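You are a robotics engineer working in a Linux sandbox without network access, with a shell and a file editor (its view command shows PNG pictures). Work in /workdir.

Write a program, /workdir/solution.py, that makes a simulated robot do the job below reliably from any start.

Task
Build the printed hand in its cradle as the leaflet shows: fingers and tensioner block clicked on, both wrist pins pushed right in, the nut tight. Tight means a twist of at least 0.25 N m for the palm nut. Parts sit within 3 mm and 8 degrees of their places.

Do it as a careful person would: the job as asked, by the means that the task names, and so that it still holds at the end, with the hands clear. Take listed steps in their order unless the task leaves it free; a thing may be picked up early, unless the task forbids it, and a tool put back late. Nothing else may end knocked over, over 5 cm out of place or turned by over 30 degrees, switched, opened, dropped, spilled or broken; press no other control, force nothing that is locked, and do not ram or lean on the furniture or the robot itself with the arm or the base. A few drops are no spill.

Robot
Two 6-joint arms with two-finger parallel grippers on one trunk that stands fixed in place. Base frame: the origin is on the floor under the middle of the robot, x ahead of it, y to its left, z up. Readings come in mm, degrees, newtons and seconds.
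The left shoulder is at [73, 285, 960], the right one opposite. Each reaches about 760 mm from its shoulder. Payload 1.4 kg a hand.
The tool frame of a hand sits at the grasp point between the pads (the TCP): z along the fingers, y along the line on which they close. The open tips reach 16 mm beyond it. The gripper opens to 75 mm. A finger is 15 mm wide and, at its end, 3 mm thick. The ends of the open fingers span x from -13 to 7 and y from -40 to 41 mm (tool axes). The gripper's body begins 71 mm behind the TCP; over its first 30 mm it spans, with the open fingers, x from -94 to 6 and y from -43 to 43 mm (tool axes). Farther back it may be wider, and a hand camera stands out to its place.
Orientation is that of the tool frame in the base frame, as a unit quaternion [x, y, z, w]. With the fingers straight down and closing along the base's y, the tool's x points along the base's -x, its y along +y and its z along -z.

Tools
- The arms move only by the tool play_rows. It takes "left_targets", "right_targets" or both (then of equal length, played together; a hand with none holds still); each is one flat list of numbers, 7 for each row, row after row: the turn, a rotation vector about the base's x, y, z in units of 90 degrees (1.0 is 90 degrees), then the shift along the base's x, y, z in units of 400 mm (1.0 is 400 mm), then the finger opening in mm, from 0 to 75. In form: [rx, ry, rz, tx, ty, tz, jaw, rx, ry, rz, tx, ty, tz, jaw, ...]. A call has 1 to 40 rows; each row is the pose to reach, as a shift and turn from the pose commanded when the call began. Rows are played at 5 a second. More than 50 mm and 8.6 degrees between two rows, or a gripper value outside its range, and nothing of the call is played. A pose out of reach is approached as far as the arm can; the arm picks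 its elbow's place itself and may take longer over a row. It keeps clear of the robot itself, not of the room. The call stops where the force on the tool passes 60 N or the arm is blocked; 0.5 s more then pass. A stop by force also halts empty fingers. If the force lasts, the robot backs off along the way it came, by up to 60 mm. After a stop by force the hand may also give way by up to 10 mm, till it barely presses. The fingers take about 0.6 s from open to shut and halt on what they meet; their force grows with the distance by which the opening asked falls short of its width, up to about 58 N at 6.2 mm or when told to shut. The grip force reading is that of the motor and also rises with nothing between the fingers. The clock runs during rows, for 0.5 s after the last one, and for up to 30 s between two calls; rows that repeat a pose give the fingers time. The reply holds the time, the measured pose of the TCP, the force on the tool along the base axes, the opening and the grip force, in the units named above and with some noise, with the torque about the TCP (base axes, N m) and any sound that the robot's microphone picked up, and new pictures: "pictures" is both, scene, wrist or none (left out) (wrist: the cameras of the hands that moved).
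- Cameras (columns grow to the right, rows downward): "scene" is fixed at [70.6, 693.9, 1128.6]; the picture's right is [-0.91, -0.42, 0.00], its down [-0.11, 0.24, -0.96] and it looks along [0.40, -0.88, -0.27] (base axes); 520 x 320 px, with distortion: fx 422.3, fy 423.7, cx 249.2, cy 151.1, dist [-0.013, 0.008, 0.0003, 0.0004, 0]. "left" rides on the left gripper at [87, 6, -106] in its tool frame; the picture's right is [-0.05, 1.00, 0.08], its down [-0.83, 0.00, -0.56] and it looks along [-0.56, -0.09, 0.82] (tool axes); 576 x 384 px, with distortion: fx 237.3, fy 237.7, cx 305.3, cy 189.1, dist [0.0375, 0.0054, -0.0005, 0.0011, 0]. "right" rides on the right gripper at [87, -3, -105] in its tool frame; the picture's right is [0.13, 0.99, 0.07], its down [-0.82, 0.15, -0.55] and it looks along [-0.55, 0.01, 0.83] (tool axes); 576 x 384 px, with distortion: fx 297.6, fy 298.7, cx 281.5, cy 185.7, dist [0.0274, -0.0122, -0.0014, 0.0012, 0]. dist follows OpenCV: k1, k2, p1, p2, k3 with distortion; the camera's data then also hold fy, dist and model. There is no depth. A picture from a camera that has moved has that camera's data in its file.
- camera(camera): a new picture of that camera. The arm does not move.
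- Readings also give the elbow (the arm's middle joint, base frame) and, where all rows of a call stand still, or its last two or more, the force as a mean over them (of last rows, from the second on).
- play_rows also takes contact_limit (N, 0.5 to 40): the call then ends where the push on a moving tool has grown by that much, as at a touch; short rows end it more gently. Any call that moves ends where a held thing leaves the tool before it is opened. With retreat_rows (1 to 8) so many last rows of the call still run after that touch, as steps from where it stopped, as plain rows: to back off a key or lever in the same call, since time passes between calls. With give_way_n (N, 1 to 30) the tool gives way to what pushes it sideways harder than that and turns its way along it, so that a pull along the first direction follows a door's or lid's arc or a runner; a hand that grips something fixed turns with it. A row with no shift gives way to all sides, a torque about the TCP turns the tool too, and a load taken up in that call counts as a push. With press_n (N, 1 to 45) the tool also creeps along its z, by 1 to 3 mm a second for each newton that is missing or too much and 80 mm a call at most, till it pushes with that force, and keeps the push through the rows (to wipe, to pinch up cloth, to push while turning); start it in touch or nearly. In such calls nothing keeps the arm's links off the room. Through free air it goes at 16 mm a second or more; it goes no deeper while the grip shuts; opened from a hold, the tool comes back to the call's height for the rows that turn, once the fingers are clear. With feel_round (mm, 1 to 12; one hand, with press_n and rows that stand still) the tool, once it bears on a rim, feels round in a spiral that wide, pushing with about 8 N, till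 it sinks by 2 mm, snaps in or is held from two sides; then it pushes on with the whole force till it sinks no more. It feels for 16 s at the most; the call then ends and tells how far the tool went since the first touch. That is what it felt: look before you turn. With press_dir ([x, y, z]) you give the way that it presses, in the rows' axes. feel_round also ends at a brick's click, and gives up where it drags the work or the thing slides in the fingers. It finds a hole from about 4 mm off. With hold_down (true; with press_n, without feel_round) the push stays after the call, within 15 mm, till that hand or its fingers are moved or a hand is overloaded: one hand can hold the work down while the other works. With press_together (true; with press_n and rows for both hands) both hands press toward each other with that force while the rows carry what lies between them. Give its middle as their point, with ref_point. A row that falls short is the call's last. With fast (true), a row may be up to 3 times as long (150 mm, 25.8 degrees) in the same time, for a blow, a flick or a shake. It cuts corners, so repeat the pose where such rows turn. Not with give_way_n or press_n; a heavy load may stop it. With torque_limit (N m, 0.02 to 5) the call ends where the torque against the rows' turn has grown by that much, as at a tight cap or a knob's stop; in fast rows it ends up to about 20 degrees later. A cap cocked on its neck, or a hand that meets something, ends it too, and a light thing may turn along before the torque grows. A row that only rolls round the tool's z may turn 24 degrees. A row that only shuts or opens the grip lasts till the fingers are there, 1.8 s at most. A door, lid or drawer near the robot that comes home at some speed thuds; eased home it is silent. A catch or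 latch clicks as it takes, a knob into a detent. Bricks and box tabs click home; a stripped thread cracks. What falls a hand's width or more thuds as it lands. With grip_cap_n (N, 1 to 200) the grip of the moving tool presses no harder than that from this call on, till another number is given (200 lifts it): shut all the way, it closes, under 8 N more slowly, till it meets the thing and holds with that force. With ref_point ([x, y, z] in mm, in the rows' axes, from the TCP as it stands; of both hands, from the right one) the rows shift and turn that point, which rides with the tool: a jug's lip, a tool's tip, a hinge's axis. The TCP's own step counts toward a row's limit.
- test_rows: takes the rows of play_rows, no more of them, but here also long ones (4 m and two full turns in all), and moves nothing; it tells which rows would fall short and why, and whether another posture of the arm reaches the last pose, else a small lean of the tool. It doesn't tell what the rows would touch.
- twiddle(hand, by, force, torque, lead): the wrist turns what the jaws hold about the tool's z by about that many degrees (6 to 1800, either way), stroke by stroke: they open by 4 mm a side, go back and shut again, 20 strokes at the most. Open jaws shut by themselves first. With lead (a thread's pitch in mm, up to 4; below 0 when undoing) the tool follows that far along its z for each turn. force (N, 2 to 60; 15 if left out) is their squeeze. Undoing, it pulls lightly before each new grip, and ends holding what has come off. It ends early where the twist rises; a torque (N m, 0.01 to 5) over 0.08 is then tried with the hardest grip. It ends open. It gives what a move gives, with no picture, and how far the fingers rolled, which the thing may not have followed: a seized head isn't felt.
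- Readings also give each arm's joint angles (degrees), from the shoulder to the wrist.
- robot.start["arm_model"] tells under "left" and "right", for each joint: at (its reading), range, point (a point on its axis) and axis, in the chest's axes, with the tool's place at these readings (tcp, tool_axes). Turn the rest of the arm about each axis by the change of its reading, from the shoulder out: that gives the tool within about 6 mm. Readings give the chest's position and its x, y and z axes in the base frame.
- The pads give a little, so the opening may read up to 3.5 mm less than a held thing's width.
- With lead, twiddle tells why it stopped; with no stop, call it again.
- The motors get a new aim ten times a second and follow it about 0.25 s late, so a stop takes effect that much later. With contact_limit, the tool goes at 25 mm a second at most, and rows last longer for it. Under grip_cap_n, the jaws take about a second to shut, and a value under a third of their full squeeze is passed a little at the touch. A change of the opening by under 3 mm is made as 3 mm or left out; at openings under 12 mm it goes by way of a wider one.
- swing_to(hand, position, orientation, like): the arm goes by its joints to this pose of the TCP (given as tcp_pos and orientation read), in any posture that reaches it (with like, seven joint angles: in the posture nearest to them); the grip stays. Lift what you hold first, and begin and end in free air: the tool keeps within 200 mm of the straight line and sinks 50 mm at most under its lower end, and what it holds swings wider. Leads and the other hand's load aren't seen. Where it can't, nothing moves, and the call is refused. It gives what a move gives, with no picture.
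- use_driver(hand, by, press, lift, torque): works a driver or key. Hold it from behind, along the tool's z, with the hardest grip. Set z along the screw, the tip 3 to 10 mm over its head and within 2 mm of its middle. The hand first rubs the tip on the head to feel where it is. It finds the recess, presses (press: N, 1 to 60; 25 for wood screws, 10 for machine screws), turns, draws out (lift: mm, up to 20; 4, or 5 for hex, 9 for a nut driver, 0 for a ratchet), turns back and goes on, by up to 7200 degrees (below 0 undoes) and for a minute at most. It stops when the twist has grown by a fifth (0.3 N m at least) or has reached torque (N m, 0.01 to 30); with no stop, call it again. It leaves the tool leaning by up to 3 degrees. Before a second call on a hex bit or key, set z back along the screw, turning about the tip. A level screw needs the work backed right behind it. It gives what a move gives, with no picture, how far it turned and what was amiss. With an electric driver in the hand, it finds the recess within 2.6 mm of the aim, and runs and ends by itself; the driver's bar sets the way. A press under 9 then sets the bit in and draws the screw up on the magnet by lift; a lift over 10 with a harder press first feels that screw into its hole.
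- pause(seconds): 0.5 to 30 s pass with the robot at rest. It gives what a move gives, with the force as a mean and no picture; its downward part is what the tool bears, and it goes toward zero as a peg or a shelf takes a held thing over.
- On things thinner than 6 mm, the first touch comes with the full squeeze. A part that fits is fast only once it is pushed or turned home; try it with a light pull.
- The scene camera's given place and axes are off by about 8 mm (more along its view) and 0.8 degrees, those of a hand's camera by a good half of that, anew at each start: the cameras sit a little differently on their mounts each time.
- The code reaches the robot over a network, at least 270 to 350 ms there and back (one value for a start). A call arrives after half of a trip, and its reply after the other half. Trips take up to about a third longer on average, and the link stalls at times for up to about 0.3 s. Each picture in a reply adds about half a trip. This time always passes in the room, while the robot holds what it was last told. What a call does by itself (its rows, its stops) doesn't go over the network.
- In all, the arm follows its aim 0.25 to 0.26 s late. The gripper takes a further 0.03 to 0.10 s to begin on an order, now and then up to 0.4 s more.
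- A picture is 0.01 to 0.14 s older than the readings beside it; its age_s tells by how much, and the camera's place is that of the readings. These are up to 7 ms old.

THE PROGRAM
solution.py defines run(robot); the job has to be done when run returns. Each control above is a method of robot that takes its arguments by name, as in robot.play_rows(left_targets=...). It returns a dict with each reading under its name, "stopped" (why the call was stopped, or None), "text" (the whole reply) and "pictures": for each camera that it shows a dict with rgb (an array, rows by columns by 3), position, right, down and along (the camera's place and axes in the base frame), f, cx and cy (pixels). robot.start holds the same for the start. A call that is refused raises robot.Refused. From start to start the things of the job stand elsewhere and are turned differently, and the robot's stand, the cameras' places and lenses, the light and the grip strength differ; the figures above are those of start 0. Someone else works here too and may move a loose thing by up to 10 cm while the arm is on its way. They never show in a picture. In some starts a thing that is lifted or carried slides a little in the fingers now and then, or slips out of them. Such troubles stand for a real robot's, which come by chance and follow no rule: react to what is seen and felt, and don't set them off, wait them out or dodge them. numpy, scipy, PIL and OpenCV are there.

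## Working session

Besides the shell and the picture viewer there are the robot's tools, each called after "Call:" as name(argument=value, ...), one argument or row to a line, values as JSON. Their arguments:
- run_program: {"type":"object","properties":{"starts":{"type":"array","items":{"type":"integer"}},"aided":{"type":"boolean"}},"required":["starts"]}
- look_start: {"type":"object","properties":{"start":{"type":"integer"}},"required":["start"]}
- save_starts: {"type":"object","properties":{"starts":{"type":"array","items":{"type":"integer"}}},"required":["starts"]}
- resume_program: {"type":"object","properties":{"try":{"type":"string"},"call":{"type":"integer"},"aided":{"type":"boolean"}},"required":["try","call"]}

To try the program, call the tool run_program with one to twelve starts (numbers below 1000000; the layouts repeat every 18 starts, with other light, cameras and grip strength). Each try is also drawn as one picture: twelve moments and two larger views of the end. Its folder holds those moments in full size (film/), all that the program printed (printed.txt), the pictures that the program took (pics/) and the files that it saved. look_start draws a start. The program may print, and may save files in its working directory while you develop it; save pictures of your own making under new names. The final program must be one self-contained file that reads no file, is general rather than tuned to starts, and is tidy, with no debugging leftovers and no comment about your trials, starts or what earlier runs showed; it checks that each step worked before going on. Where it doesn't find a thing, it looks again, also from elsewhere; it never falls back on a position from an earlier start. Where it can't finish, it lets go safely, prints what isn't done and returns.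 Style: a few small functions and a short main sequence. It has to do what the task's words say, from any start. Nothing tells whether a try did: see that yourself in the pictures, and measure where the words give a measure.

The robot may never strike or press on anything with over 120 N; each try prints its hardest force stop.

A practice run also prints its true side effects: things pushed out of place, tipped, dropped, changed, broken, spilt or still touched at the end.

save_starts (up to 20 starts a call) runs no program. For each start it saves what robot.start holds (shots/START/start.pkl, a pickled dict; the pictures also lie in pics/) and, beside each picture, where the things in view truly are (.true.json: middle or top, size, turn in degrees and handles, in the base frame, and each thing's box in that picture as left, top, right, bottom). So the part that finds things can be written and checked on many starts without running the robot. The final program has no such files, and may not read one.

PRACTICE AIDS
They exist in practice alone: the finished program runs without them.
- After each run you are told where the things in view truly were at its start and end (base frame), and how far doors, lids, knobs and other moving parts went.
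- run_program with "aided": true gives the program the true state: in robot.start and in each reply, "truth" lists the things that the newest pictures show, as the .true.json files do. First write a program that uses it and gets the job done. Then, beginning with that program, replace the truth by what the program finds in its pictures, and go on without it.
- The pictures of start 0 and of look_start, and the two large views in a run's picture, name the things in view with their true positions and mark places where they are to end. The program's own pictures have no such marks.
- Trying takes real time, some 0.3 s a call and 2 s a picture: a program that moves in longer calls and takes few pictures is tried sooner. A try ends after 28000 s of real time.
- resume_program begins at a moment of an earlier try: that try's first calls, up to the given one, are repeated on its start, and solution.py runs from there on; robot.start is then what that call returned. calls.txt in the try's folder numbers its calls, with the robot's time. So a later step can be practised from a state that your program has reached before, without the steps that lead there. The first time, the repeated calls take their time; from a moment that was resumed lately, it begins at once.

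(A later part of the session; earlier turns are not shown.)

```bash
cd /workdir && cat src/10_geometry.py src/20_shapes.py
```

```text
"""Builds the printed hand in its cradle.

Every part is known as a set of convex solids. The hand cameras find the parts by fitting the
edges of these models, which also calibrates the arms, and guide each part into its place.
Lengths are in mm, angles in degrees, poses are 4 x 4 matrices.
"""
import collections
import functools
import itertools

import cv2
import numpy as np
from numpy.linalg import inv, norm
from scipy import sparse
from scipy.sparse.linalg import spsolve
from scipy.spatial import ConvexHull
from scipy.spatial.transform import Rotation


# ---------------------------------------------------------------- poses

def pose(turn=(0, 0, 0), shift=(0, 0, 0)):
    T = np.eye(4)
    T[:3, :3] = cv2.Rodrigues(np.radians(np.array(turn, float)))[0]
    T[:3, 3] = shift
    return T


def at(x=0.0, y=0.0, z=0.0, yaw=0.0):
    return pose((0, 0, yaw), (x, y, z))


def moved(T, points):
    return np.asarray(points) @ T[:3, :3].T + T[:3, 3]


def twist(T):
    """The six numbers (turn, shift) of a pose."""
    return np.r_[np.degrees(cv2.Rodrigues(T[:3, :3])[0].ravel()), T[:3, 3]]


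def untwist(x):
    return pose(x[:3], x[3:6])


def near(A, B, shift, turn):
    difference = twist(inv(A) @ B)
    return norm(difference[3:]) < shift and norm(difference[:3]) < turn


def yaw_of(T):
    return np.degrees(np.arctan2(T[1, 0], T[0, 0]))


def unit(v):
    return v / np.maximum(norm(v, axis=-1, keepdims=True), 1e-9)


def ramp(value, zero, one):
    return np.clip((value - zero) / (one - zero), 0, 1)


def shifted(T, *steps):
    """The pose T moved to each point of a grid."""
    shifts = np.array(list(itertools.product(*steps)))
    poses = np.tile(T, (len(shifts), 1, 1))
    poses[:, :len(steps), 3] += shifts
    return poses


def around(reach, step):
    return np.arange(-round(reach / step), round(reach / step) + 1) * step


# ---------------------------------------------------------------- solids

def prism(outline, low, high, axis=2):
    """Corners of an outline that is drawn out along one axis."""
    outline = np.array(outline, float)
    return np.vstack([np.insert(outline, axis, level, axis=1) for level in (low, high)])


def box(x0, x1, y0, y1, z0, z1):
    return prism([(x0, y0), (x1, y0), (x1, y1), (x0, y1)], z0, z1)


def circle(a, b, radius, corners=16):
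    angle = np.arange(corners) * 2 * np.pi / corners
    return np.c_[a + radius * np.cos(angle), b + radius * np.sin(angle)]


def mirrored(outline, axis):
    outline = np.array(outline, float)
    return np.vstack([outline, outline * np.where(np.arange(outline.shape[1]) == axis, -1, 1)])


class Shape:
    """A union of convex solids, each with its corners and paint, and points along its edges."""

    def __init__(self, solids, spacing=1.2):
        self.solids = [corners for corners, _ in solids]
        self.paints = np.array([paint for _, paint in solids])
        self.corners = np.vstack(self.solids)
        hulls = [ConvexHull(corners) for corners in self.solids]
        planes = [np.unique(hull.equations.round(5), axis=0) for hull in hulls]
        self.planes = np.vstack(planes)
        self.first_plane = np.cumsum([0] + [len(p) for p in planes[:-1]])
        rows, first = [], 0
        for number, hull in enumerate(hulls):
            for face, corner in np.argwhere(hull.neighbors > np.arange(len(hull.neighbors))[:, None]):
                normals = hull.equations[[face, hull.neighbors[face, corner]], :3]
                a, b = np.delete(hull.simplices[face], corner) + first
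                length = norm(self.corners[a] - self.corners[b])
                if normals[0] @ normals[1] < 0.995 and length > 0.4:
                    count = max(1, round(length / spacing))
                    rows += [(a, b, number, (i + 0.5) / count, length / count / spacing, *normals.ravel())
                             for i in range(count)]
            first += len(hull.points)
        rows = np.array(rows)
        self._keep(rows)
        self._keep(rows[self._exposed()])
        self.middle = (self.corners.min(0) + self.corners.max(0)) / 2
        self.radius = norm(self.corners - self.middle, axis=1).max()
        self.skin, self.skin_paints = self._scatter(hulls)

    def _scatter(self, hulls, count=400):
        """Points all over the surface, and their paints."""
        triangles = np.vstack([hull.points[hull.simplices] for hull in hulls])
        paints = np.repeat(self.paints, [len(hull.simplices) for hull in hulls])
        areas = norm(np.cross(triangles[:, 1] - triangles[:, 0], triangles[:, 2] - triangles[:, 0]), axis=1)
        random = np.random.default_rng(0)
        chosen = random.choice(len(areas), count, p=areas / areas.sum())
        points = np.einsum('ni,nij->nj', random.dirichlet([2, 2, 2], count), triangles[chosen])
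        outside = (self.depths(points) < 0.2).sum(1) == 1
        return points[outside], paints[chosen][outside]

    def _keep(self, rows):
        self.rows = rows
        a, b = self.corners[rows[:, :2].T.astype(int)]
        self.points, self.tangents = a + (b - a) * rows[:, 3:4], unit(b - a)
        self.owner, self.share = rows[:, 2].astype(int), np.minimum(rows[:, 4], 1)
        self.normals = rows[:, 5:].reshape(-1, 2, 3)

    def _exposed(self):
        """Edges that are neither buried in another solid nor flush with one of the same paint."""
        alike = self.paints[self.owner][:, None] == self.paints
        alike[np.arange(len(alike)), self.owner] = False
        keep = self.depths(self.points).min(1) > -0.05
        for face, other in (self.normals.transpose(1, 0, 2), self.normals.transpose(1, 0, 2)[::-1]):
            onward = self.points + 0.3 * unit(other - face * (face * other).sum(1, keepdims=True))
            below, above = self.depths(onward - 0.15 * face), self.depths(onward + 0.15 * face)
            keep &= ~(((below < 0) & alike).any(1) & (above.min(1) > 0))
        return keep

    def depths(self, points):
        """About how far each point lies outside each solid."""
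        return np.maximum.reduceat(points @ self.planes[:, :3].T + self.planes[:, 3], self.first_plane, axis=1)

    def _crossings(self, eye, points, margin):
        """How far along the lines from eye to the points each plane is passed inwards, and the shape is met."""
        rate = ((points - eye) @ self.planes[:, :3].T).astype(np.float32) + np.float32(1e-9)
        crossing = (margin - self.planes[:, :3] @ eye - self.planes[:, 3]).astype(np.float32) / rate
        inwards = np.where(rate < 0, crossing, 0)
        enter = np.maximum.reduceat(inwards, self.first_plane, axis=1)
        leave = np.minimum.reduceat(np.where(rate > 0, crossing, 1), self.first_plane, axis=1)
        return inwards, np.where(enter < leave, enter, 1).min(1)

    def hides(self, eye, points, margin=-0.08):
        """Which points lie behind the shape, seen from eye."""
        return self._crossings(eye, points, margin)[1] < 1

    def looks(self, eye, points):
        """What shows on the lines from eye to the points: a column for each paint, and the facing of the part's own."""
        inwards, first = self._crossings(eye, points, 0)
        plane = (inwards == first[:, None]).argmax(1)
        paint = np.where(first < 1, self.paints[np.searchsorted(self.first_plane, plane, 'right') - 1], '')
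        return paint[:, None] == np.unique(self.paints), self.planes[plane, :3] * (paint == 'own')[:, None]

    def edges(self, eye, most=5000):
        """Numbers of the edge points that show from eye."""
        facing = np.einsum('nij,nj->ni', self.normals, eye - self.points) > 0
        sharp = (self.normals[:, 0] * self.normals[:, 1]).sum(1) < 0.8
        index = np.flatnonzero((facing[:, 0] != facing[:, 1]) | (sharp & facing[:, 0]))
        index = index[::len(index) // most + 1]
        return index[~self.hides(eye, self.points[index])]


# ---------------------------------------------------------------- the kit
# All parts of a kit grow or shrink together; these are the measures at scale 1. The hand's frame lies between
# the cradle's pegs, with x towards the fingers and y towards the thumb.

FINGERS = {  # knuckle, length of the link, of the tip, and of the cradle's rest
    'green': (at(67.7, -39.1, 0, -12), 38.0, 35.5, 69.5),
    'yellow': (at(75.0, -13.1, 0, -4), 46.4, 42.3, 84.0),
    'orange': (at(77.1, 13.1, 0, 3), 48.7, 45.8, 89.3),
    'red': (at(71.8, 39.1, 0, 10), 44.1, 42.3, 81.8),
    'purple': (at(22.1, 60.2, 0, 46), 35.7, 33.8, 64.3)}


def finger_section(x, width=8.2, height=18.1):
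    k = width / 8.2
    return prism(mirrored([(width, 0), (width, height - 2.4 * k), (4.4 * k, height - 0.4 * k), (0, height)], 0), x, x, 0)


def finger_body(x0, x1):
    return [(np.vstack([finger_section(x0), finger_section(x1)]), 'own')]


def lobe(root, end, height, cut):
    """Outline of a lug with two cut corners."""
    neck = end - cut * np.sign(end - root)
    return [(root, 0), (neck, 0), (end, cut), (end, height - cut), (neck, height), (root, height)]


def fork(x):
    cheeks = [(prism(lobe(x - 8.8, x + 7.3, 13.7, 3.9), 4.1 * side, 8.2 * side, 1), 'own') for side in (1, -1)]
    return cheeks + [(prism(circle(x, 7.7, 1.8, 12), -4.1, 4.1, 1), 'steel')]


def hook():
    return [(prism([(-7.3, 10), (-7.3, 12.6), (-3.3, 16.6), (9, 16.6), (9, 10)], -3.7, 3.7, 1), 'own'),
            (box(-7.3, -2.7, -3.7, 3.7, 2.3, 10), 'own'), (box(2.7, 9, -3.7, 3.7, 2.3, 10), 'own')]


def dot(x, y, radius, top):
    return prism(circle(x, y, radius), top - 1, top + 0.1), 'dot'


def slab(x, y, height):
    return prism(mirrored(mirrored([(x, y - 2.2), (x - 2.2, y)], 0), 1), 0, height), 'own'


def arch(width, shoulder, top):
    radius = (width ** 2 + (top - shoulder) ** 2) / (2 * (top - shoulder))
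    angle = np.linspace(-1, 1, 11) * np.arcsin(width / radius)
    return np.vstack([(-width, 0), np.c_[radius * np.sin(angle), top - radius * (1 - np.cos(angle))], (width, 0)])


def link_solids(length):
    return hook() + finger_body(9, length - 8.8) + fork(length)


def tip_solids(length):
    seam = finger_section(length - 14.6, 8, 17.2)
    cap = np.vstack([seam, finger_section(length - 3.5, 6.8, 14.3), finger_section(length, 4.5, 7.9)])
    return hook() + [(np.vstack([finger_section(9), seam]), 'own'), (cap, 'black')]


def palm_solids():
    solids = [(prism(mirrored([(-12.7, 32.3), (-8.3, 33.54)], 1), 0, 20.7), 'own'),
              (box(41.4, 54.1, -47.6, 47.6, 0, 20.7), 'own'),
              (prism(mirrored([(-8.3, 28), (41.4, 41.8)], 1), 0, 4.1), 'own'),
              (prism(circle(2.2, 0, 7.4), 4.1, 20.7), 'own'),
              (prism(circle(2.2, 0, 3), 20.7, 37.3), 'steel'), (prism(circle(27.7, 0, 3.1), 4.1, 27), 'steel')]
    for side in (1, -1):
        solids += [(prism(np.array([(-8.3, 28), (-8.3, 33.54), (41.4, 47.6), (41.4, 41.8)]) * (1, side), 0, 20.7), 'own'),
                   (prism(lobe(-16.8, -32.6, 23.7, 4.1) + [(-12.7, 0), (-12.7, 20.7)], 26.3 * side, 32.3 * side, 1), 'own'),
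                   dot(0, 22.2 * side, 4.6, 4.1)]
    for colour, (knuckle, *_) in FINGERS.items():
        stub = fork(0) + finger_body(-30 if colour == 'purple' else -24, -8.8) + [dot(-12.3, 0, 3.8, 18.1)]
        solids += [(moved(knuckle, corners), paint) for corners, paint in stub]
    return solids


def cover_solids():
    return [(prism(mirrored([(-11.7, 31.9), (37.3, 45.5), (41.5, 41.3)], 1), 0, 8.4), 'own'),
            dot(2.2, 0, 3.2, 8.4), dot(27.7, 0, 3.2, 8.4)]


def cuff_solids():
    outer, inner = arch(39.9, 25.8, 41.9), arch(35.1, 23.9, 37.1)
    solids = [(prism([*outer[i:i + 2], *inner[i:i + 2]], -46.8, 42.7, 0), 'own') for i in range(len(outer) - 1)]
    for side in (1, -1):
        solids += [(prism(lobe(42.7, 63, 23.6, 2.5), 33.9 * side, 39.9 * side, 1), 'own'),
                   (prism(circle(54.5, 14.3, 3.5), 33.8 * side, 40 * side, 1), 'dot')]
    return solids + [(box(-20, 20, -14, 14, 41.1, 43.1), 'own'), (box(-12.7, 12.7, -7.3, 7.3, 43.1, 52.6), 'own')]


def cradle_solids():
    return ([(box(-145.5, 135.3, -95.2, 132.5, -19.8, -13.9), 'own'), (box(-104.3, -92.3, 52.2, 124.7, -15, -13.8), 'dot'),
             (box(-132, -1.7, -46.8, 46.8, -13.9, 0), 'rest'), (box(-132, -128, -46.8, 46.8, 0, 4.9), 'rest'),
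             (prism(mirrored([(-1.7, 46.8), (66, 55.6)], 1), -13.9, 0), 'rest'),
             (prism(arch(34.3, 22, 36.8), -115.3, -49.8, 0), 'rest')]
            + [(moved(knuckle, box(-28, rest, -9.9, 9.9, -13.9, 0)), 'rest') for knuckle, _, _, rest in FINGERS.values()]
            + [(prism(circle(0, 22.2 * side, 2.7), 0, 8.5), 'steel') for side in (1, -1)])


def jaw_solids(side, opening):
    """The two fingers of a gripper, in its tool frame."""
    sign = 1 if side == 'left' else -1
    tip = [(14.2, -6.4, 0, 2.7), (-12.4, -30.2, 1, 7.45)]
    solids = [box(-45, 5.7, sign * (opening / 2 - 35.1), sign * (opening / 2 + 3), -69.1, -64.3)]
    for way, root in ((sign, [(-49.5, -61.9, 3, 23), (-69.1, -94, 3, 23)]),
                      (-sign, [(-54.5, -65.7, 3, 25.1), (-62.5, -80, 3, 25.1)])):
        rings = [box(back, 5.7, way * (opening / 2 + inner), way * (opening / 2 + outer), z, z)
                 for z, back, inner, outer in tip + root]
        solids += [np.vstack(pair) for pair in zip(rings, rings[1:])]
    return [(corners, 'own') for corners in solids]
```

```bash
cd /workdir && cat src/40_arm.py src/60_plan.py
```

```text
# ---------------------------------------------------------------- arms

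SET_OFF, UPPER_ARM, FOREARM, WRIST, TOOL = 20.0, 264.0, 252.2, 74.0, np.array([44, 0, 166.3])
LIMITS = np.array([[-140, -85, 13, -86.5, -85, -116], [140, 115, 158, 86.5, 85, 116]])
STIFFNESS = np.array([80, 80, 80, 10, 10, 10]) * np.pi / 180  # N m a degree
FRICTION = np.array([0.28, 0.85, 0.45, 0.35, 0.35, 0.35])  # how far a moving joint trails its aim
TAKE_UP = np.array([0.3, 0.12, 0.15, 0.2, 0.3, 0.3])  # the turn over which its friction changes sides


def forward(q):
    """The tool's pose, seen from the arm's foot, at joint angles q."""
    lean = np.cumsum(q[1:4])
    wrist = np.array([UPPER_ARM, FOREARM, WRIST]) @ np.exp(1j * np.radians(lean))
    return (at(yaw=q[0]) @ pose((0, lean[2], 0), (SET_OFF + wrist.imag, 0, wrist.real))
            @ pose((q[4], 0, 0)) @ at(yaw=q[5]) @ at(*TOOL))


def inverse(T):
    """Joint angles for one or many tool poses. Out of reach, the elbow is past its limit."""
    x, y, z = np.moveaxis(T[..., :3, 3] - T[..., :3, :3] @ TOOL, -1, 0)
    bearing = np.arctan2(y, x)
    axes = (T[..., 0, :3] + 1j * T[..., 1, :3]) * np.exp(-1j * bearing)[..., None]
    lean = np.arctan2(axes[..., 2].real, T[..., 2, 2])
    reach = z + 1j * (np.hypot(x, y) - SET_OFF) - WRIST * np.exp(1j * lean)
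    elbow = np.arccos(np.clip((abs(reach) ** 2 - UPPER_ARM ** 2 - FOREARM ** 2) / (2 * UPPER_ARM * FOREARM), -1, 0.975))
    shoulder = np.angle(reach / (UPPER_ARM + FOREARM * np.exp(1j * elbow)))
    return np.degrees(np.stack([bearing, shoulder, elbow, (lean - shoulder - elbow + np.pi) % (2 * np.pi) - np.pi,
                                -np.arcsin(axes[..., 2].imag), np.arctan2(axes[..., 0].imag, axes[..., 1].imag)], -1))


def torques(q, force, point):
    """The joint torques that put out a force at a point, both given in the tool's frame."""
    return np.array([moved(inv(forward(q)) @ forward(q + step), point) - point
                     for step in np.degrees(np.eye(6) / 1000)]) @ force


def sag(q):
    """How far the joints give under the arm's own weight."""
    upper, fore, hand = np.moveaxis(np.sin(np.radians(np.cumsum(q[..., 1:4], axis=-1))), -1, 0)
    return np.multiply.outer(0.3 * upper + 0.17 * fore, np.eye(6)[1]) + np.multiply.outer(0.45 * hand, np.eye(6)[3])


def camera_pose(data):
    T = at(*data['position'])
    T[:3, :3] = Rotation.from_matrix(np.transpose([data['right'], data['down'], data['along']])).as_matrix()
    return T


class Trouble(Exception):
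    """A step did not work."""


class Arm:
    """One arm. Its poses are true ones: the readings, corrected by what the camera has seen."""

    def __init__(self, robot, side, estimate):
        self.robot, self.side, self.estimate = robot, side, estimate
        self.foot = Frame(estimate, None, at(60, 300 if side == 'left' else -300, 960), (0.3, 0.5, 0.1, 12, 12, 4))
        self.offsets = estimate.unknowns(0.8, 0.8, 0.8, 3, 3, 3)
        self.q, self.drag, self.bias = np.zeros((3, 6))
        self.note(robot.start)
        self.aim, self.jaw, self.view = self.q, 75, None
        bracket = inv(self.foot.base @ forward(self.q)) @ camera_pose(robot.start['pictures'][side])
        self.bracket = Frame(estimate, None, bracket, (0.4, 0.4, 0.4, 8, 8, 15))
        home = np.array([0, 20, 75, 85, 0, 0])
        estimate.learn(self.unknowns(), lambda: np.r_[(self.real(home) - self.foot.base @ forward(home))[:3, 3] / 3, 0, 0, 0])

    def note(self, reply):
        T = at(*reply[self.side + '_tcp_pos'])
        T[:3, :3] = Rotation.from_quat(reply[self.side + '_orientation']).as_matrix()
        q = inverse(inv(self.foot.base) @ T)
        self.q, self.drag, self.opening = q, self.drags([q])[0], reply[self.side + '_opening']
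        return reply

    def drags(self, path):
        """How far friction holds each joint back along a path from here."""
        drags = [self.drag]
        for turn in np.diff([self.q, *path], axis=0):
            drags.append(drags[-1] + (np.sign(turn) * FRICTION - drags[-1]) * (1 - np.exp(-abs(turn) / TAKE_UP)))
        return np.array(drags[1:])

    def unknowns(self):
        return np.r_[self.foot.own, self.offsets]

    def real(self, q):
        return self.foot.pose() @ forward(q + self.estimate.x[self.offsets] + sag(q))

    def find_camera(self, data):
        """Learns from the fingers in a picture how the camera sits on its bracket."""
        picture, jaws = Picture(data), Shape(jaw_solids(self.side, self.opening))
        seen = inv(self.bracket.base)
        poses = shifted(seen, around(12, 1), around(12, 1), around(26, 2))
        index = jaws.edges(self.bracket.base[:3, 3], 400)
        seen = poses[picture.agreement(jaws, poses, index, 2).argmax()]
        for _ in range(2):
            seen, _ = picture.fit(jaws, seen, jaws.edges(inv(seen)[:3, 3]), (0.4, 0.4, 0.4, 5, 5, 5))
        self.estimate.learn(self.bracket.own, lambda: twist(self.bracket.pose() @ seen) / 0.2)
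        self.estimate.solve()

    def photograph(self):
        self.view = View(self, self.robot.camera(camera=self.side)['pictures'][self.side], self.opening)
        return self.view

    def correction(self):
        return self.view.tool.local() if self.view else np.eye(4)

    def tool(self):
        return self.real(self.q) @ self.correction()

    def joints(self, T):
        q = inverse(inv(self.foot.pose()) @ T @ inv(self.correction()))
        readings = q - sag(q) - self.estimate.x[self.offsets]
        readings[..., 2] = np.where(q[..., 2] < LIMITS[0, 2], q[..., 2], readings[..., 2])
        return readings

    def strain(self, T):
        """A cost that grows as the joints near their limits, and is endless beyond them."""
        q = self.joints(T)
        room = np.minimum(q - LIMITS[0], LIMITS[1] - q) / (1, 1, 2.5, 1, 1, 1)
        return np.where(room.min(-1) < 2, np.inf, 12 * (ramp(room, 14, 2) ** 2).sum(-1))

    def play(self, aims, **options):
        """Sends the arm through the given joint angles."""
        start, poses = forward(self.aim), []
        for a, b in itertools.pairwise([self.aim, *aims]):
            step = twist(inv(forward(a)) @ forward(b))
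            poses += map(forward, np.linspace(a, b, int(max(norm(step[:3]) / 8.3, norm(step[3:]) / 45)) + 2)[1:])
        rows = [[*twist(T @ inv(start))[:3] / 90, *(T - start)[:3, 3] / 400, self.jaw] for T in poses]
        reply = self.note(self.robot.play_rows(**{self.side + '_targets': np.ravel(rows).tolist()}, **options))
        cut_short = reply['stopped'] or any(key.startswith(self.side + ' hand') for key in reply)
        self.aim = self.q if cut_short else aims[-1]
        return reply

    def follow(self, waypoints, pace=32):
        """Moves through free air by way of the given joint angles, each aimed ahead by what holds it back."""
        path = []
        for a, b in itertools.pairwise([self.q, *np.clip(waypoints, *LIMITS)]):
            steps = [twist(inv(A) @ B) for A, B in itertools.pairwise(map(forward, np.linspace(a, b, 6)))]
            count = 5 * max(max(norm(step[:3]) / 7, norm(step[3:]) / pace) for step in steps)
            path += list(np.linspace(a, b, int(count) + 2)[1:])
        for batch in np.array_split(path + self.drags(path) + self.bias, len(path) // 24 + 1):
            if self.play(batch)['stopped']:
                raise Trouble('the arm was stopped on its way')
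        surprise = self.aim - self.q - self.drag - self.bias
        self.bias = self.bias + np.where(abs(surprise) > 1, 1, 0.6) * surprise

    def glide(self, T):
        start = self.tool()
        step = twist(inv(start) @ T)
        shares = np.linspace(0, 1, int(norm(step[3:]) / 12) + 2)[1:]
        self.follow([self.joints(start @ untwist(step * share)) for share in shares])

    def settle(self, T, within):
        """Moves to a pose till the tool is within the given distance, or distances along x, y and z."""
        for _ in range(8):
            if norm((self.tool() - T)[:3, 3] / within) < 1 and near(self.tool(), T, 9, 1):
                break
            self.glide(T)

    def press(self, T, force=(0, 0, 0), point=(0, 0, 0), rows=4):
        """Moves to a pose where the tool may touch something, and pushes at a point of the tool's frame."""
        q = self.joints(T)
        push = torques(q, force @ T[:3, :3], point) / STIFFNESS
        return self.play(np.linspace(self.aim, q + self.drags([q])[0] + self.bias + push, rows + 1)[1:])

    def aloft(self, T):
        """A pose over T from which the arm can swing round, clear of the table's things and of the trunk."""
        spot = (T - self.foot.base)[:2, 3]
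        spot = self.foot.base[:2, 3] + unit(spot) * np.clip(norm(spot), 280, 430)
        return at(*spot - T[:2, 3], max(0, 900 - T[2, 3])) @ T

    def travel(self, T):
        start = self.tool()
        waypoints = [T] if near(start, T, 70, 25) else [self.aloft(start), self.aloft(T), T]
        self.follow(self.joints(np.array(waypoints)))

    def park(self):
        rest = self.real(np.array([70 if self.side == 'left' else -70, 16, 80, 82, 0, 0]))
        if not near(self.tool(), rest, 30, 10):
            self.travel(rest)

    def grip(self, jaw):
        self.jaw = min(jaw, 75)
        return self.play([self.aim] * 3)


# ---------------------------------------------------------------- the parts, in the leaflet's order

X, Y, Z = np.eye(3)
PAD = np.array([-2, 0, 8])


class Part(Thing):
    """A loose part. It goes to its place on a base from an offset, the entry, where it may first touch.

    Each grip is a point, a closing direction and a width; the first one serves to mount the part.
    """

    def __init__(self, name, colour, solids, base, place, entry, grips, falls=(), turns=(0,), lean=12, clicks=False):
        super().__init__(name, colour, solids)
        self.base, self.places, self.entry = base, [place @ at(yaw=turn) for turn in turns], entry
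        self.grips, self.lean, self.clicks, self.mounted = grips, lean, clicks, False
        for fall in map(pose, falls):
            self.rests.append(at(z=-moved(fall, self.shape.corners)[:, 2].min()) @ fall)


def finger_part(name, colour, solids, base, place, middle, end):
    grips = [((middle, 0, 9.5), Y, 16.4), ((middle, 0, 9), Z, 18), ((end / 2 - 3.6, 0, 9), X, end + 7.3)]
    return Part(f'{colour} {name}', colour, solids, base, place, 13 * Z, grips, (90 * X, -90 * X, 180 * X), clicks=True)


def wrist_pin(name, cuff, side):
    solids = [(prism(circle(0, 0, 9.6, 6), -10.7, 0, 0), 'own'), (prism(circle(0, 0, 3.1), 0, 16, 0), 'steel')]
    return Part(name, 'black', solids, cuff, at(54.5, 39.9 * side, 14.3, -90 * side), 16 * side * Y,
                [((-12.5, 0, 0), Y, 19.2), ((3, 0, 0), X, 27.5)], [-90 * Y], lean=-24, clicks=True)


def kit(cradle):
    palm = Part('palm', 'blue', palm_solids(), cradle, at(), 8.5 * Z, [((3.5, 0, 14), Y, 14.8), ((-22, 0, 12), Y, 64.6)])
    links = [finger_part('link', colour, link_solids(length), palm, knuckle, length / 2 - 2, length + 7.3)
             for colour, (knuckle, length, _, _) in FINGERS.items()]
    tips = [finger_part('tip', link.colour, tip_solids(length), link, at(joint), 17, length)
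            for link, (_, joint, length, _) in zip(links, FINGERS.values())]
    bar = Part('tendon bar', 'pink', [slab(6.9, 24.4, 14.2), dot(0, 0, 3.6, 14.2)], palm, at(27.7, 0, 4.1), 23 * Z,
               [((0, 0, 10), Y, 48.8), ((0, 0, 8), X, 13.8), ((0, 0, 7), Z, 14.6)], (90 * Y, -90 * Y), (0, 180))
    cover = Part('cover', 'white', cover_solids(), palm, at(0, 0, 20.7), 16.6 * Z, [((14.9, 0, 7.5), X, 53)])
    nut = Part('nut', 'brass', [(prism(circle(0, 0, 12.4, 24), 0, 11.4), 'own'), dot(0, 0, 3.2, 11.4)], palm,
               at(2.2, 0, 37.3), 1 * Z, [((0, 0, 8.5), Y, 24.8)], turns=range(0, 360, 20), lean=0)
    cuff = Part('cuff', 'blue', cuff_solids(), palm, at(-75.4), 24 * Z,
                [((0, 0, 51), Y, 14.6), ((0, 0, 51), X, 25.4), ((54, 37, 15), Y, 6), ((54, -37, 15), Y, 6)])
    pins = [wrist_pin('first wrist pin', cuff, -1), wrist_pin('second wrist pin', cuff, 1)]
    block = Part('tensioner block', 'white', [slab(20.2, 13.9, 15)], cuff, at(z=43.1), 9.5 * Z,
                 [((0, 0, 9.5), Y, 27.8), ((0, 0, 9), X, 40.4), ((0, 0, 7.5), Z, 15)], (90 * X, -90 * X), (0, 180), clicks=True)
    return [palm, *links, *tips, bar, cover, nut, cuff, *pins, block]


# ---------------------------------------------------------------- planning

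TRUNK = Shape([(box(-100, 167, -440, 440, 788, 865), 'own')]
              + [(prism(circle(60, y, 75), 900, 1040), 'own') for y in (300, -300)], 100)
Grasp = collections.namedtuple('Grasp', 'cost arm hold width slack mounts')


@functools.cache
def gripper_points(side, opening):
    bulk = [box(-94, 0, -45, 45, -90, -69), prism(circle(-44, 0, 36, 8), -200, -90), box(0, 100, -16, 16, -132, -108)]
    shape = Shape(jaw_solids(side, opening) + [(corners, 'bulk') for corners in bulk], 4)
    return np.vstack([shape.points, shape.corners])


def clearance(world, arm, T, opening, part, part_pose):
    """The room that the open gripper has at pose T, with the part lying at part_pose."""
    points = gripper_points(arm.side, round(min(opening, 75)))
    as_read = moved(arm.foot.base @ forward(arm.joints(T)), points)
    allowance, points = 0.05 * norm((points - PAD) * (1, 0.3, 1), axis=1), moved(T, points)
    room = points[:, 2] - world.level + 6 - allowance
    for thing in world.things:
        if thing.frame:
            inside = moved(inv(part_pose if thing is part else thing.pose()), points) / world.scale
            close = norm(inside - thing.shape.middle, axis=1) < thing.shape.radius + 15
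            if close.any():
                room[close] = np.minimum(room[close], thing.shape.depths(inside[close]).min(1))
    return min((room - allowance).min(), TRUNK.depths(np.vstack([points, as_read])).min() / 3)


def grasps(world, arms, part, T, slacks=((0, 0, 0),)):
    """All ways to hold a part that lies at pose T. With slack, the closing jaws turn the part into line."""
    down = -T[2, :3]
    for (number, (point, axis, width)), sign in itertools.product(enumerate(part.grips), (1, -1)):
        if abs(axis @ down) > 0.5:
            continue
        square = at(*np.multiply(point, world.scale))
        square[:3, 0], square[:3, 1] = unit(np.cross(sign * axis, down)), sign * axis
        square[:3, 2] = np.cross(square[:3, 0], square[:3, 1])
        for lean in range(-54, 61, 6):
            hold = square @ pose((0, -lean, 0)) @ at(*-PAD * (part.lean != 0, 1, 1))
            deepest = ((moved(hold, [(5.7, 0, 14.2), (-6.4, 0, 14.2)]) - square[:3, 3]) @ down).max()
            hold = at(*(6 * world.scale - deepest) * down) @ hold
            mounts = number == 0 and down[2] < -0.9 and abs(lean - part.lean) <= (18 if part.lean else 0)
            for arm, slack, place in itertools.product(arms, slacks, part.places[:len(part.places) // 2 or 1]):
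                cost = 4 * (number > 0) + ((lean - part.lean) / 10) ** 2 + norm(slack)
                yield Grasp(cost, arm, inv(part.places[0]) @ place @ hold, width * world.scale, slack, mounts and not any(slack))


def tool_pose(grasp, T):
    rise = np.sin(np.radians(abs(grasp.slack[0]))) * (grasp.width / 2 + 6)
    return at(z=rise) @ T @ grasp.hold @ pose(grasp.slack, PAD) @ at(*-PAD)


def feasible(world, part, T, options, gap, most=10):
    """The cheapest grasps that reach the part at pose T and leave the gripper room."""
    rated = [grasp._replace(cost=grasp.cost + grasp.arm.strain(tool_pose(grasp, T))) for grasp in options]
    chosen = []
    for grasp in sorted(rated, key=cost_of):
        if grasp.cost < np.inf and sum(other.arm is grasp.arm for other in chosen) < most:
            room = clearance(world, grasp.arm, tool_pose(grasp, T), grasp.width + gap, part, T)
            if room > 0:
                chosen.append(grasp._replace(cost=grasp.cost + 8 * ramp(room, 3, 0)))
    return sorted(chosen, key=cost_of)


def cost_of(option):
    return option[0]


def mountings(world, arms, part):
    """The grasps with which a part can be put in its place."""
    found = []
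    for place in part.places[:2]:
        T = part.base.pose() @ world.rescaled(place)
        found += feasible(world, part, T, [grasp for grasp in grasps(world, arms, part, T) if grasp.mounts], 4)
    return sorted(found, key=cost_of)


def pickups(world, arms, part, most=10):
    slacks = [(0, 0, 0)] + [(roll, 0, yaw) for roll in (-24, -12, 0, 12, 24) for yaw in (-20, 0, 20) if roll or yaw]
    for allowed, gap in ((slacks[:1], 12), (slacks, 8)):
        found = feasible(world, part, part.pose(), grasps(world, arms, part, part.pose(), allowed), gap, most)
        if found:
            break
    return found


def free_poses(world, part, cradle, rest):
    """Poses on the table, lying on the given face, that leave a part room; and that room."""
    lying = world.rescaled(at(*-moved(rest, part.shape.middle)[:2]) @ rest)
    poses = np.vstack([shifted(at(450, 0, world.level, yaw) @ lying, around(260, 20), around(900, 20))
                       for yaw in range(0, 360, 15)])
    cells = np.dstack([*np.meshgrid(np.arange(0, 900, 2), np.arange(-1100, 1100, 2)), np.zeros((1100, 450))])
    x, y, _ = np.moveaxis(moved(inv(cradle.pose()), cells), 2, 0)
    free = np.uint8((x > 0.12 * abs(y) - 160) & (x < 220) & (abs(y) < 520) & (cells[..., 0] > 190))
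    for thing in world.things:
        if thing.frame and thing is not part:
            corners = moved(thing.pose(), thing.shape.corners * world.scale) - cells[0, 0]
            cv2.fillConvexPoly(free, cv2.convexHull(np.int32(corners[:, :2] / 2)), 0)
    rim = part.shape.corners[ConvexHull(moved(rest, part.shape.corners)[:, :2]).vertices]
    corners = poses[:, :2] @ np.insert(rim * world.scale, 3, 1, axis=1).T - cells[0, 0, :2, None]
    column, row = np.int32(corners / 2).transpose(1, 0, 2)
    room = 2 * cv2.distanceTransform(free, cv2.DIST_L2, 5)[row, column].min(1)
    return poses[room > 8], room[room > 8]


def plan_relay(world, arms, part, cradle, onward):
    """A grasp and a pose on the table that bring a part to where one of the onward grasps can take it."""
    first = pickups(world, arms, part, 10 if part.pose()[2, 2] > 0.9 else 40)
    for rest in part.rests:
        usable = [grasp for grasp in first if (rest @ grasp.hold)[2, 2] < -0.45 and abs((rest @ grasp.hold)[2, 1]) < 0.3]
        if not usable:
            continue
        poses, room = free_poses(world, part, cradle, rest)
        leaving = np.array([grasp.cost + 10 * (1 + (rest @ grasp.hold)[2, 2]) + grasp.arm.strain(poses @ grasp.hold)
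                            for grasp in usable])
        taking = np.array([grasp.cost + grasp.arm.strain(poses @ inv(rest) @ part.rests[0] @ grasp.hold) for grasp in onward])
        costs = (leaving.min(0) + taking.min(0) + 10 * ramp(room, 40, 8)
                 + norm(poses[:, :2, 3] - part.pose()[:2, 3], axis=1) / 200 + 4 * ramp(poses[:, 0, 3], 340, 240))
        for i in np.argsort(costs)[:min(300, np.isfinite(costs).sum())]:
            pair = usable[leaving[:, i].argmin()], onward[taking[:, i].argmin()]
            if all(clearance(world, grasp.arm, poses[i] @ grasp.hold, grasp.width + 12, part, poses[i]) > 0
                   for grasp in pair[:1 + (rest is part.rests[0])]):
                return pair[0], poses[i]
    return None, None


def plan(world, arms, part, cradle):
    """How to take a part next: a grasp, and where to set it down first if it can't go straight to its place."""
    onward = mountings(world, arms, part)
    onward = [grasp for grasp in onward if grasp.cost < onward[0].cost + 8]
    alike = [grasp._replace(hold=inv(place) @ part.places[0] @ grasp.hold) for grasp in onward for place in part.places]
    direct = feasible(world, part, part.pose(), alike, 12) if part.pose()[2, 2] > 0.9 else []
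    if direct:
        return direct[0], None
    return plan_relay(world, arms, part, cradle, onward) if onward else (None, None)
```

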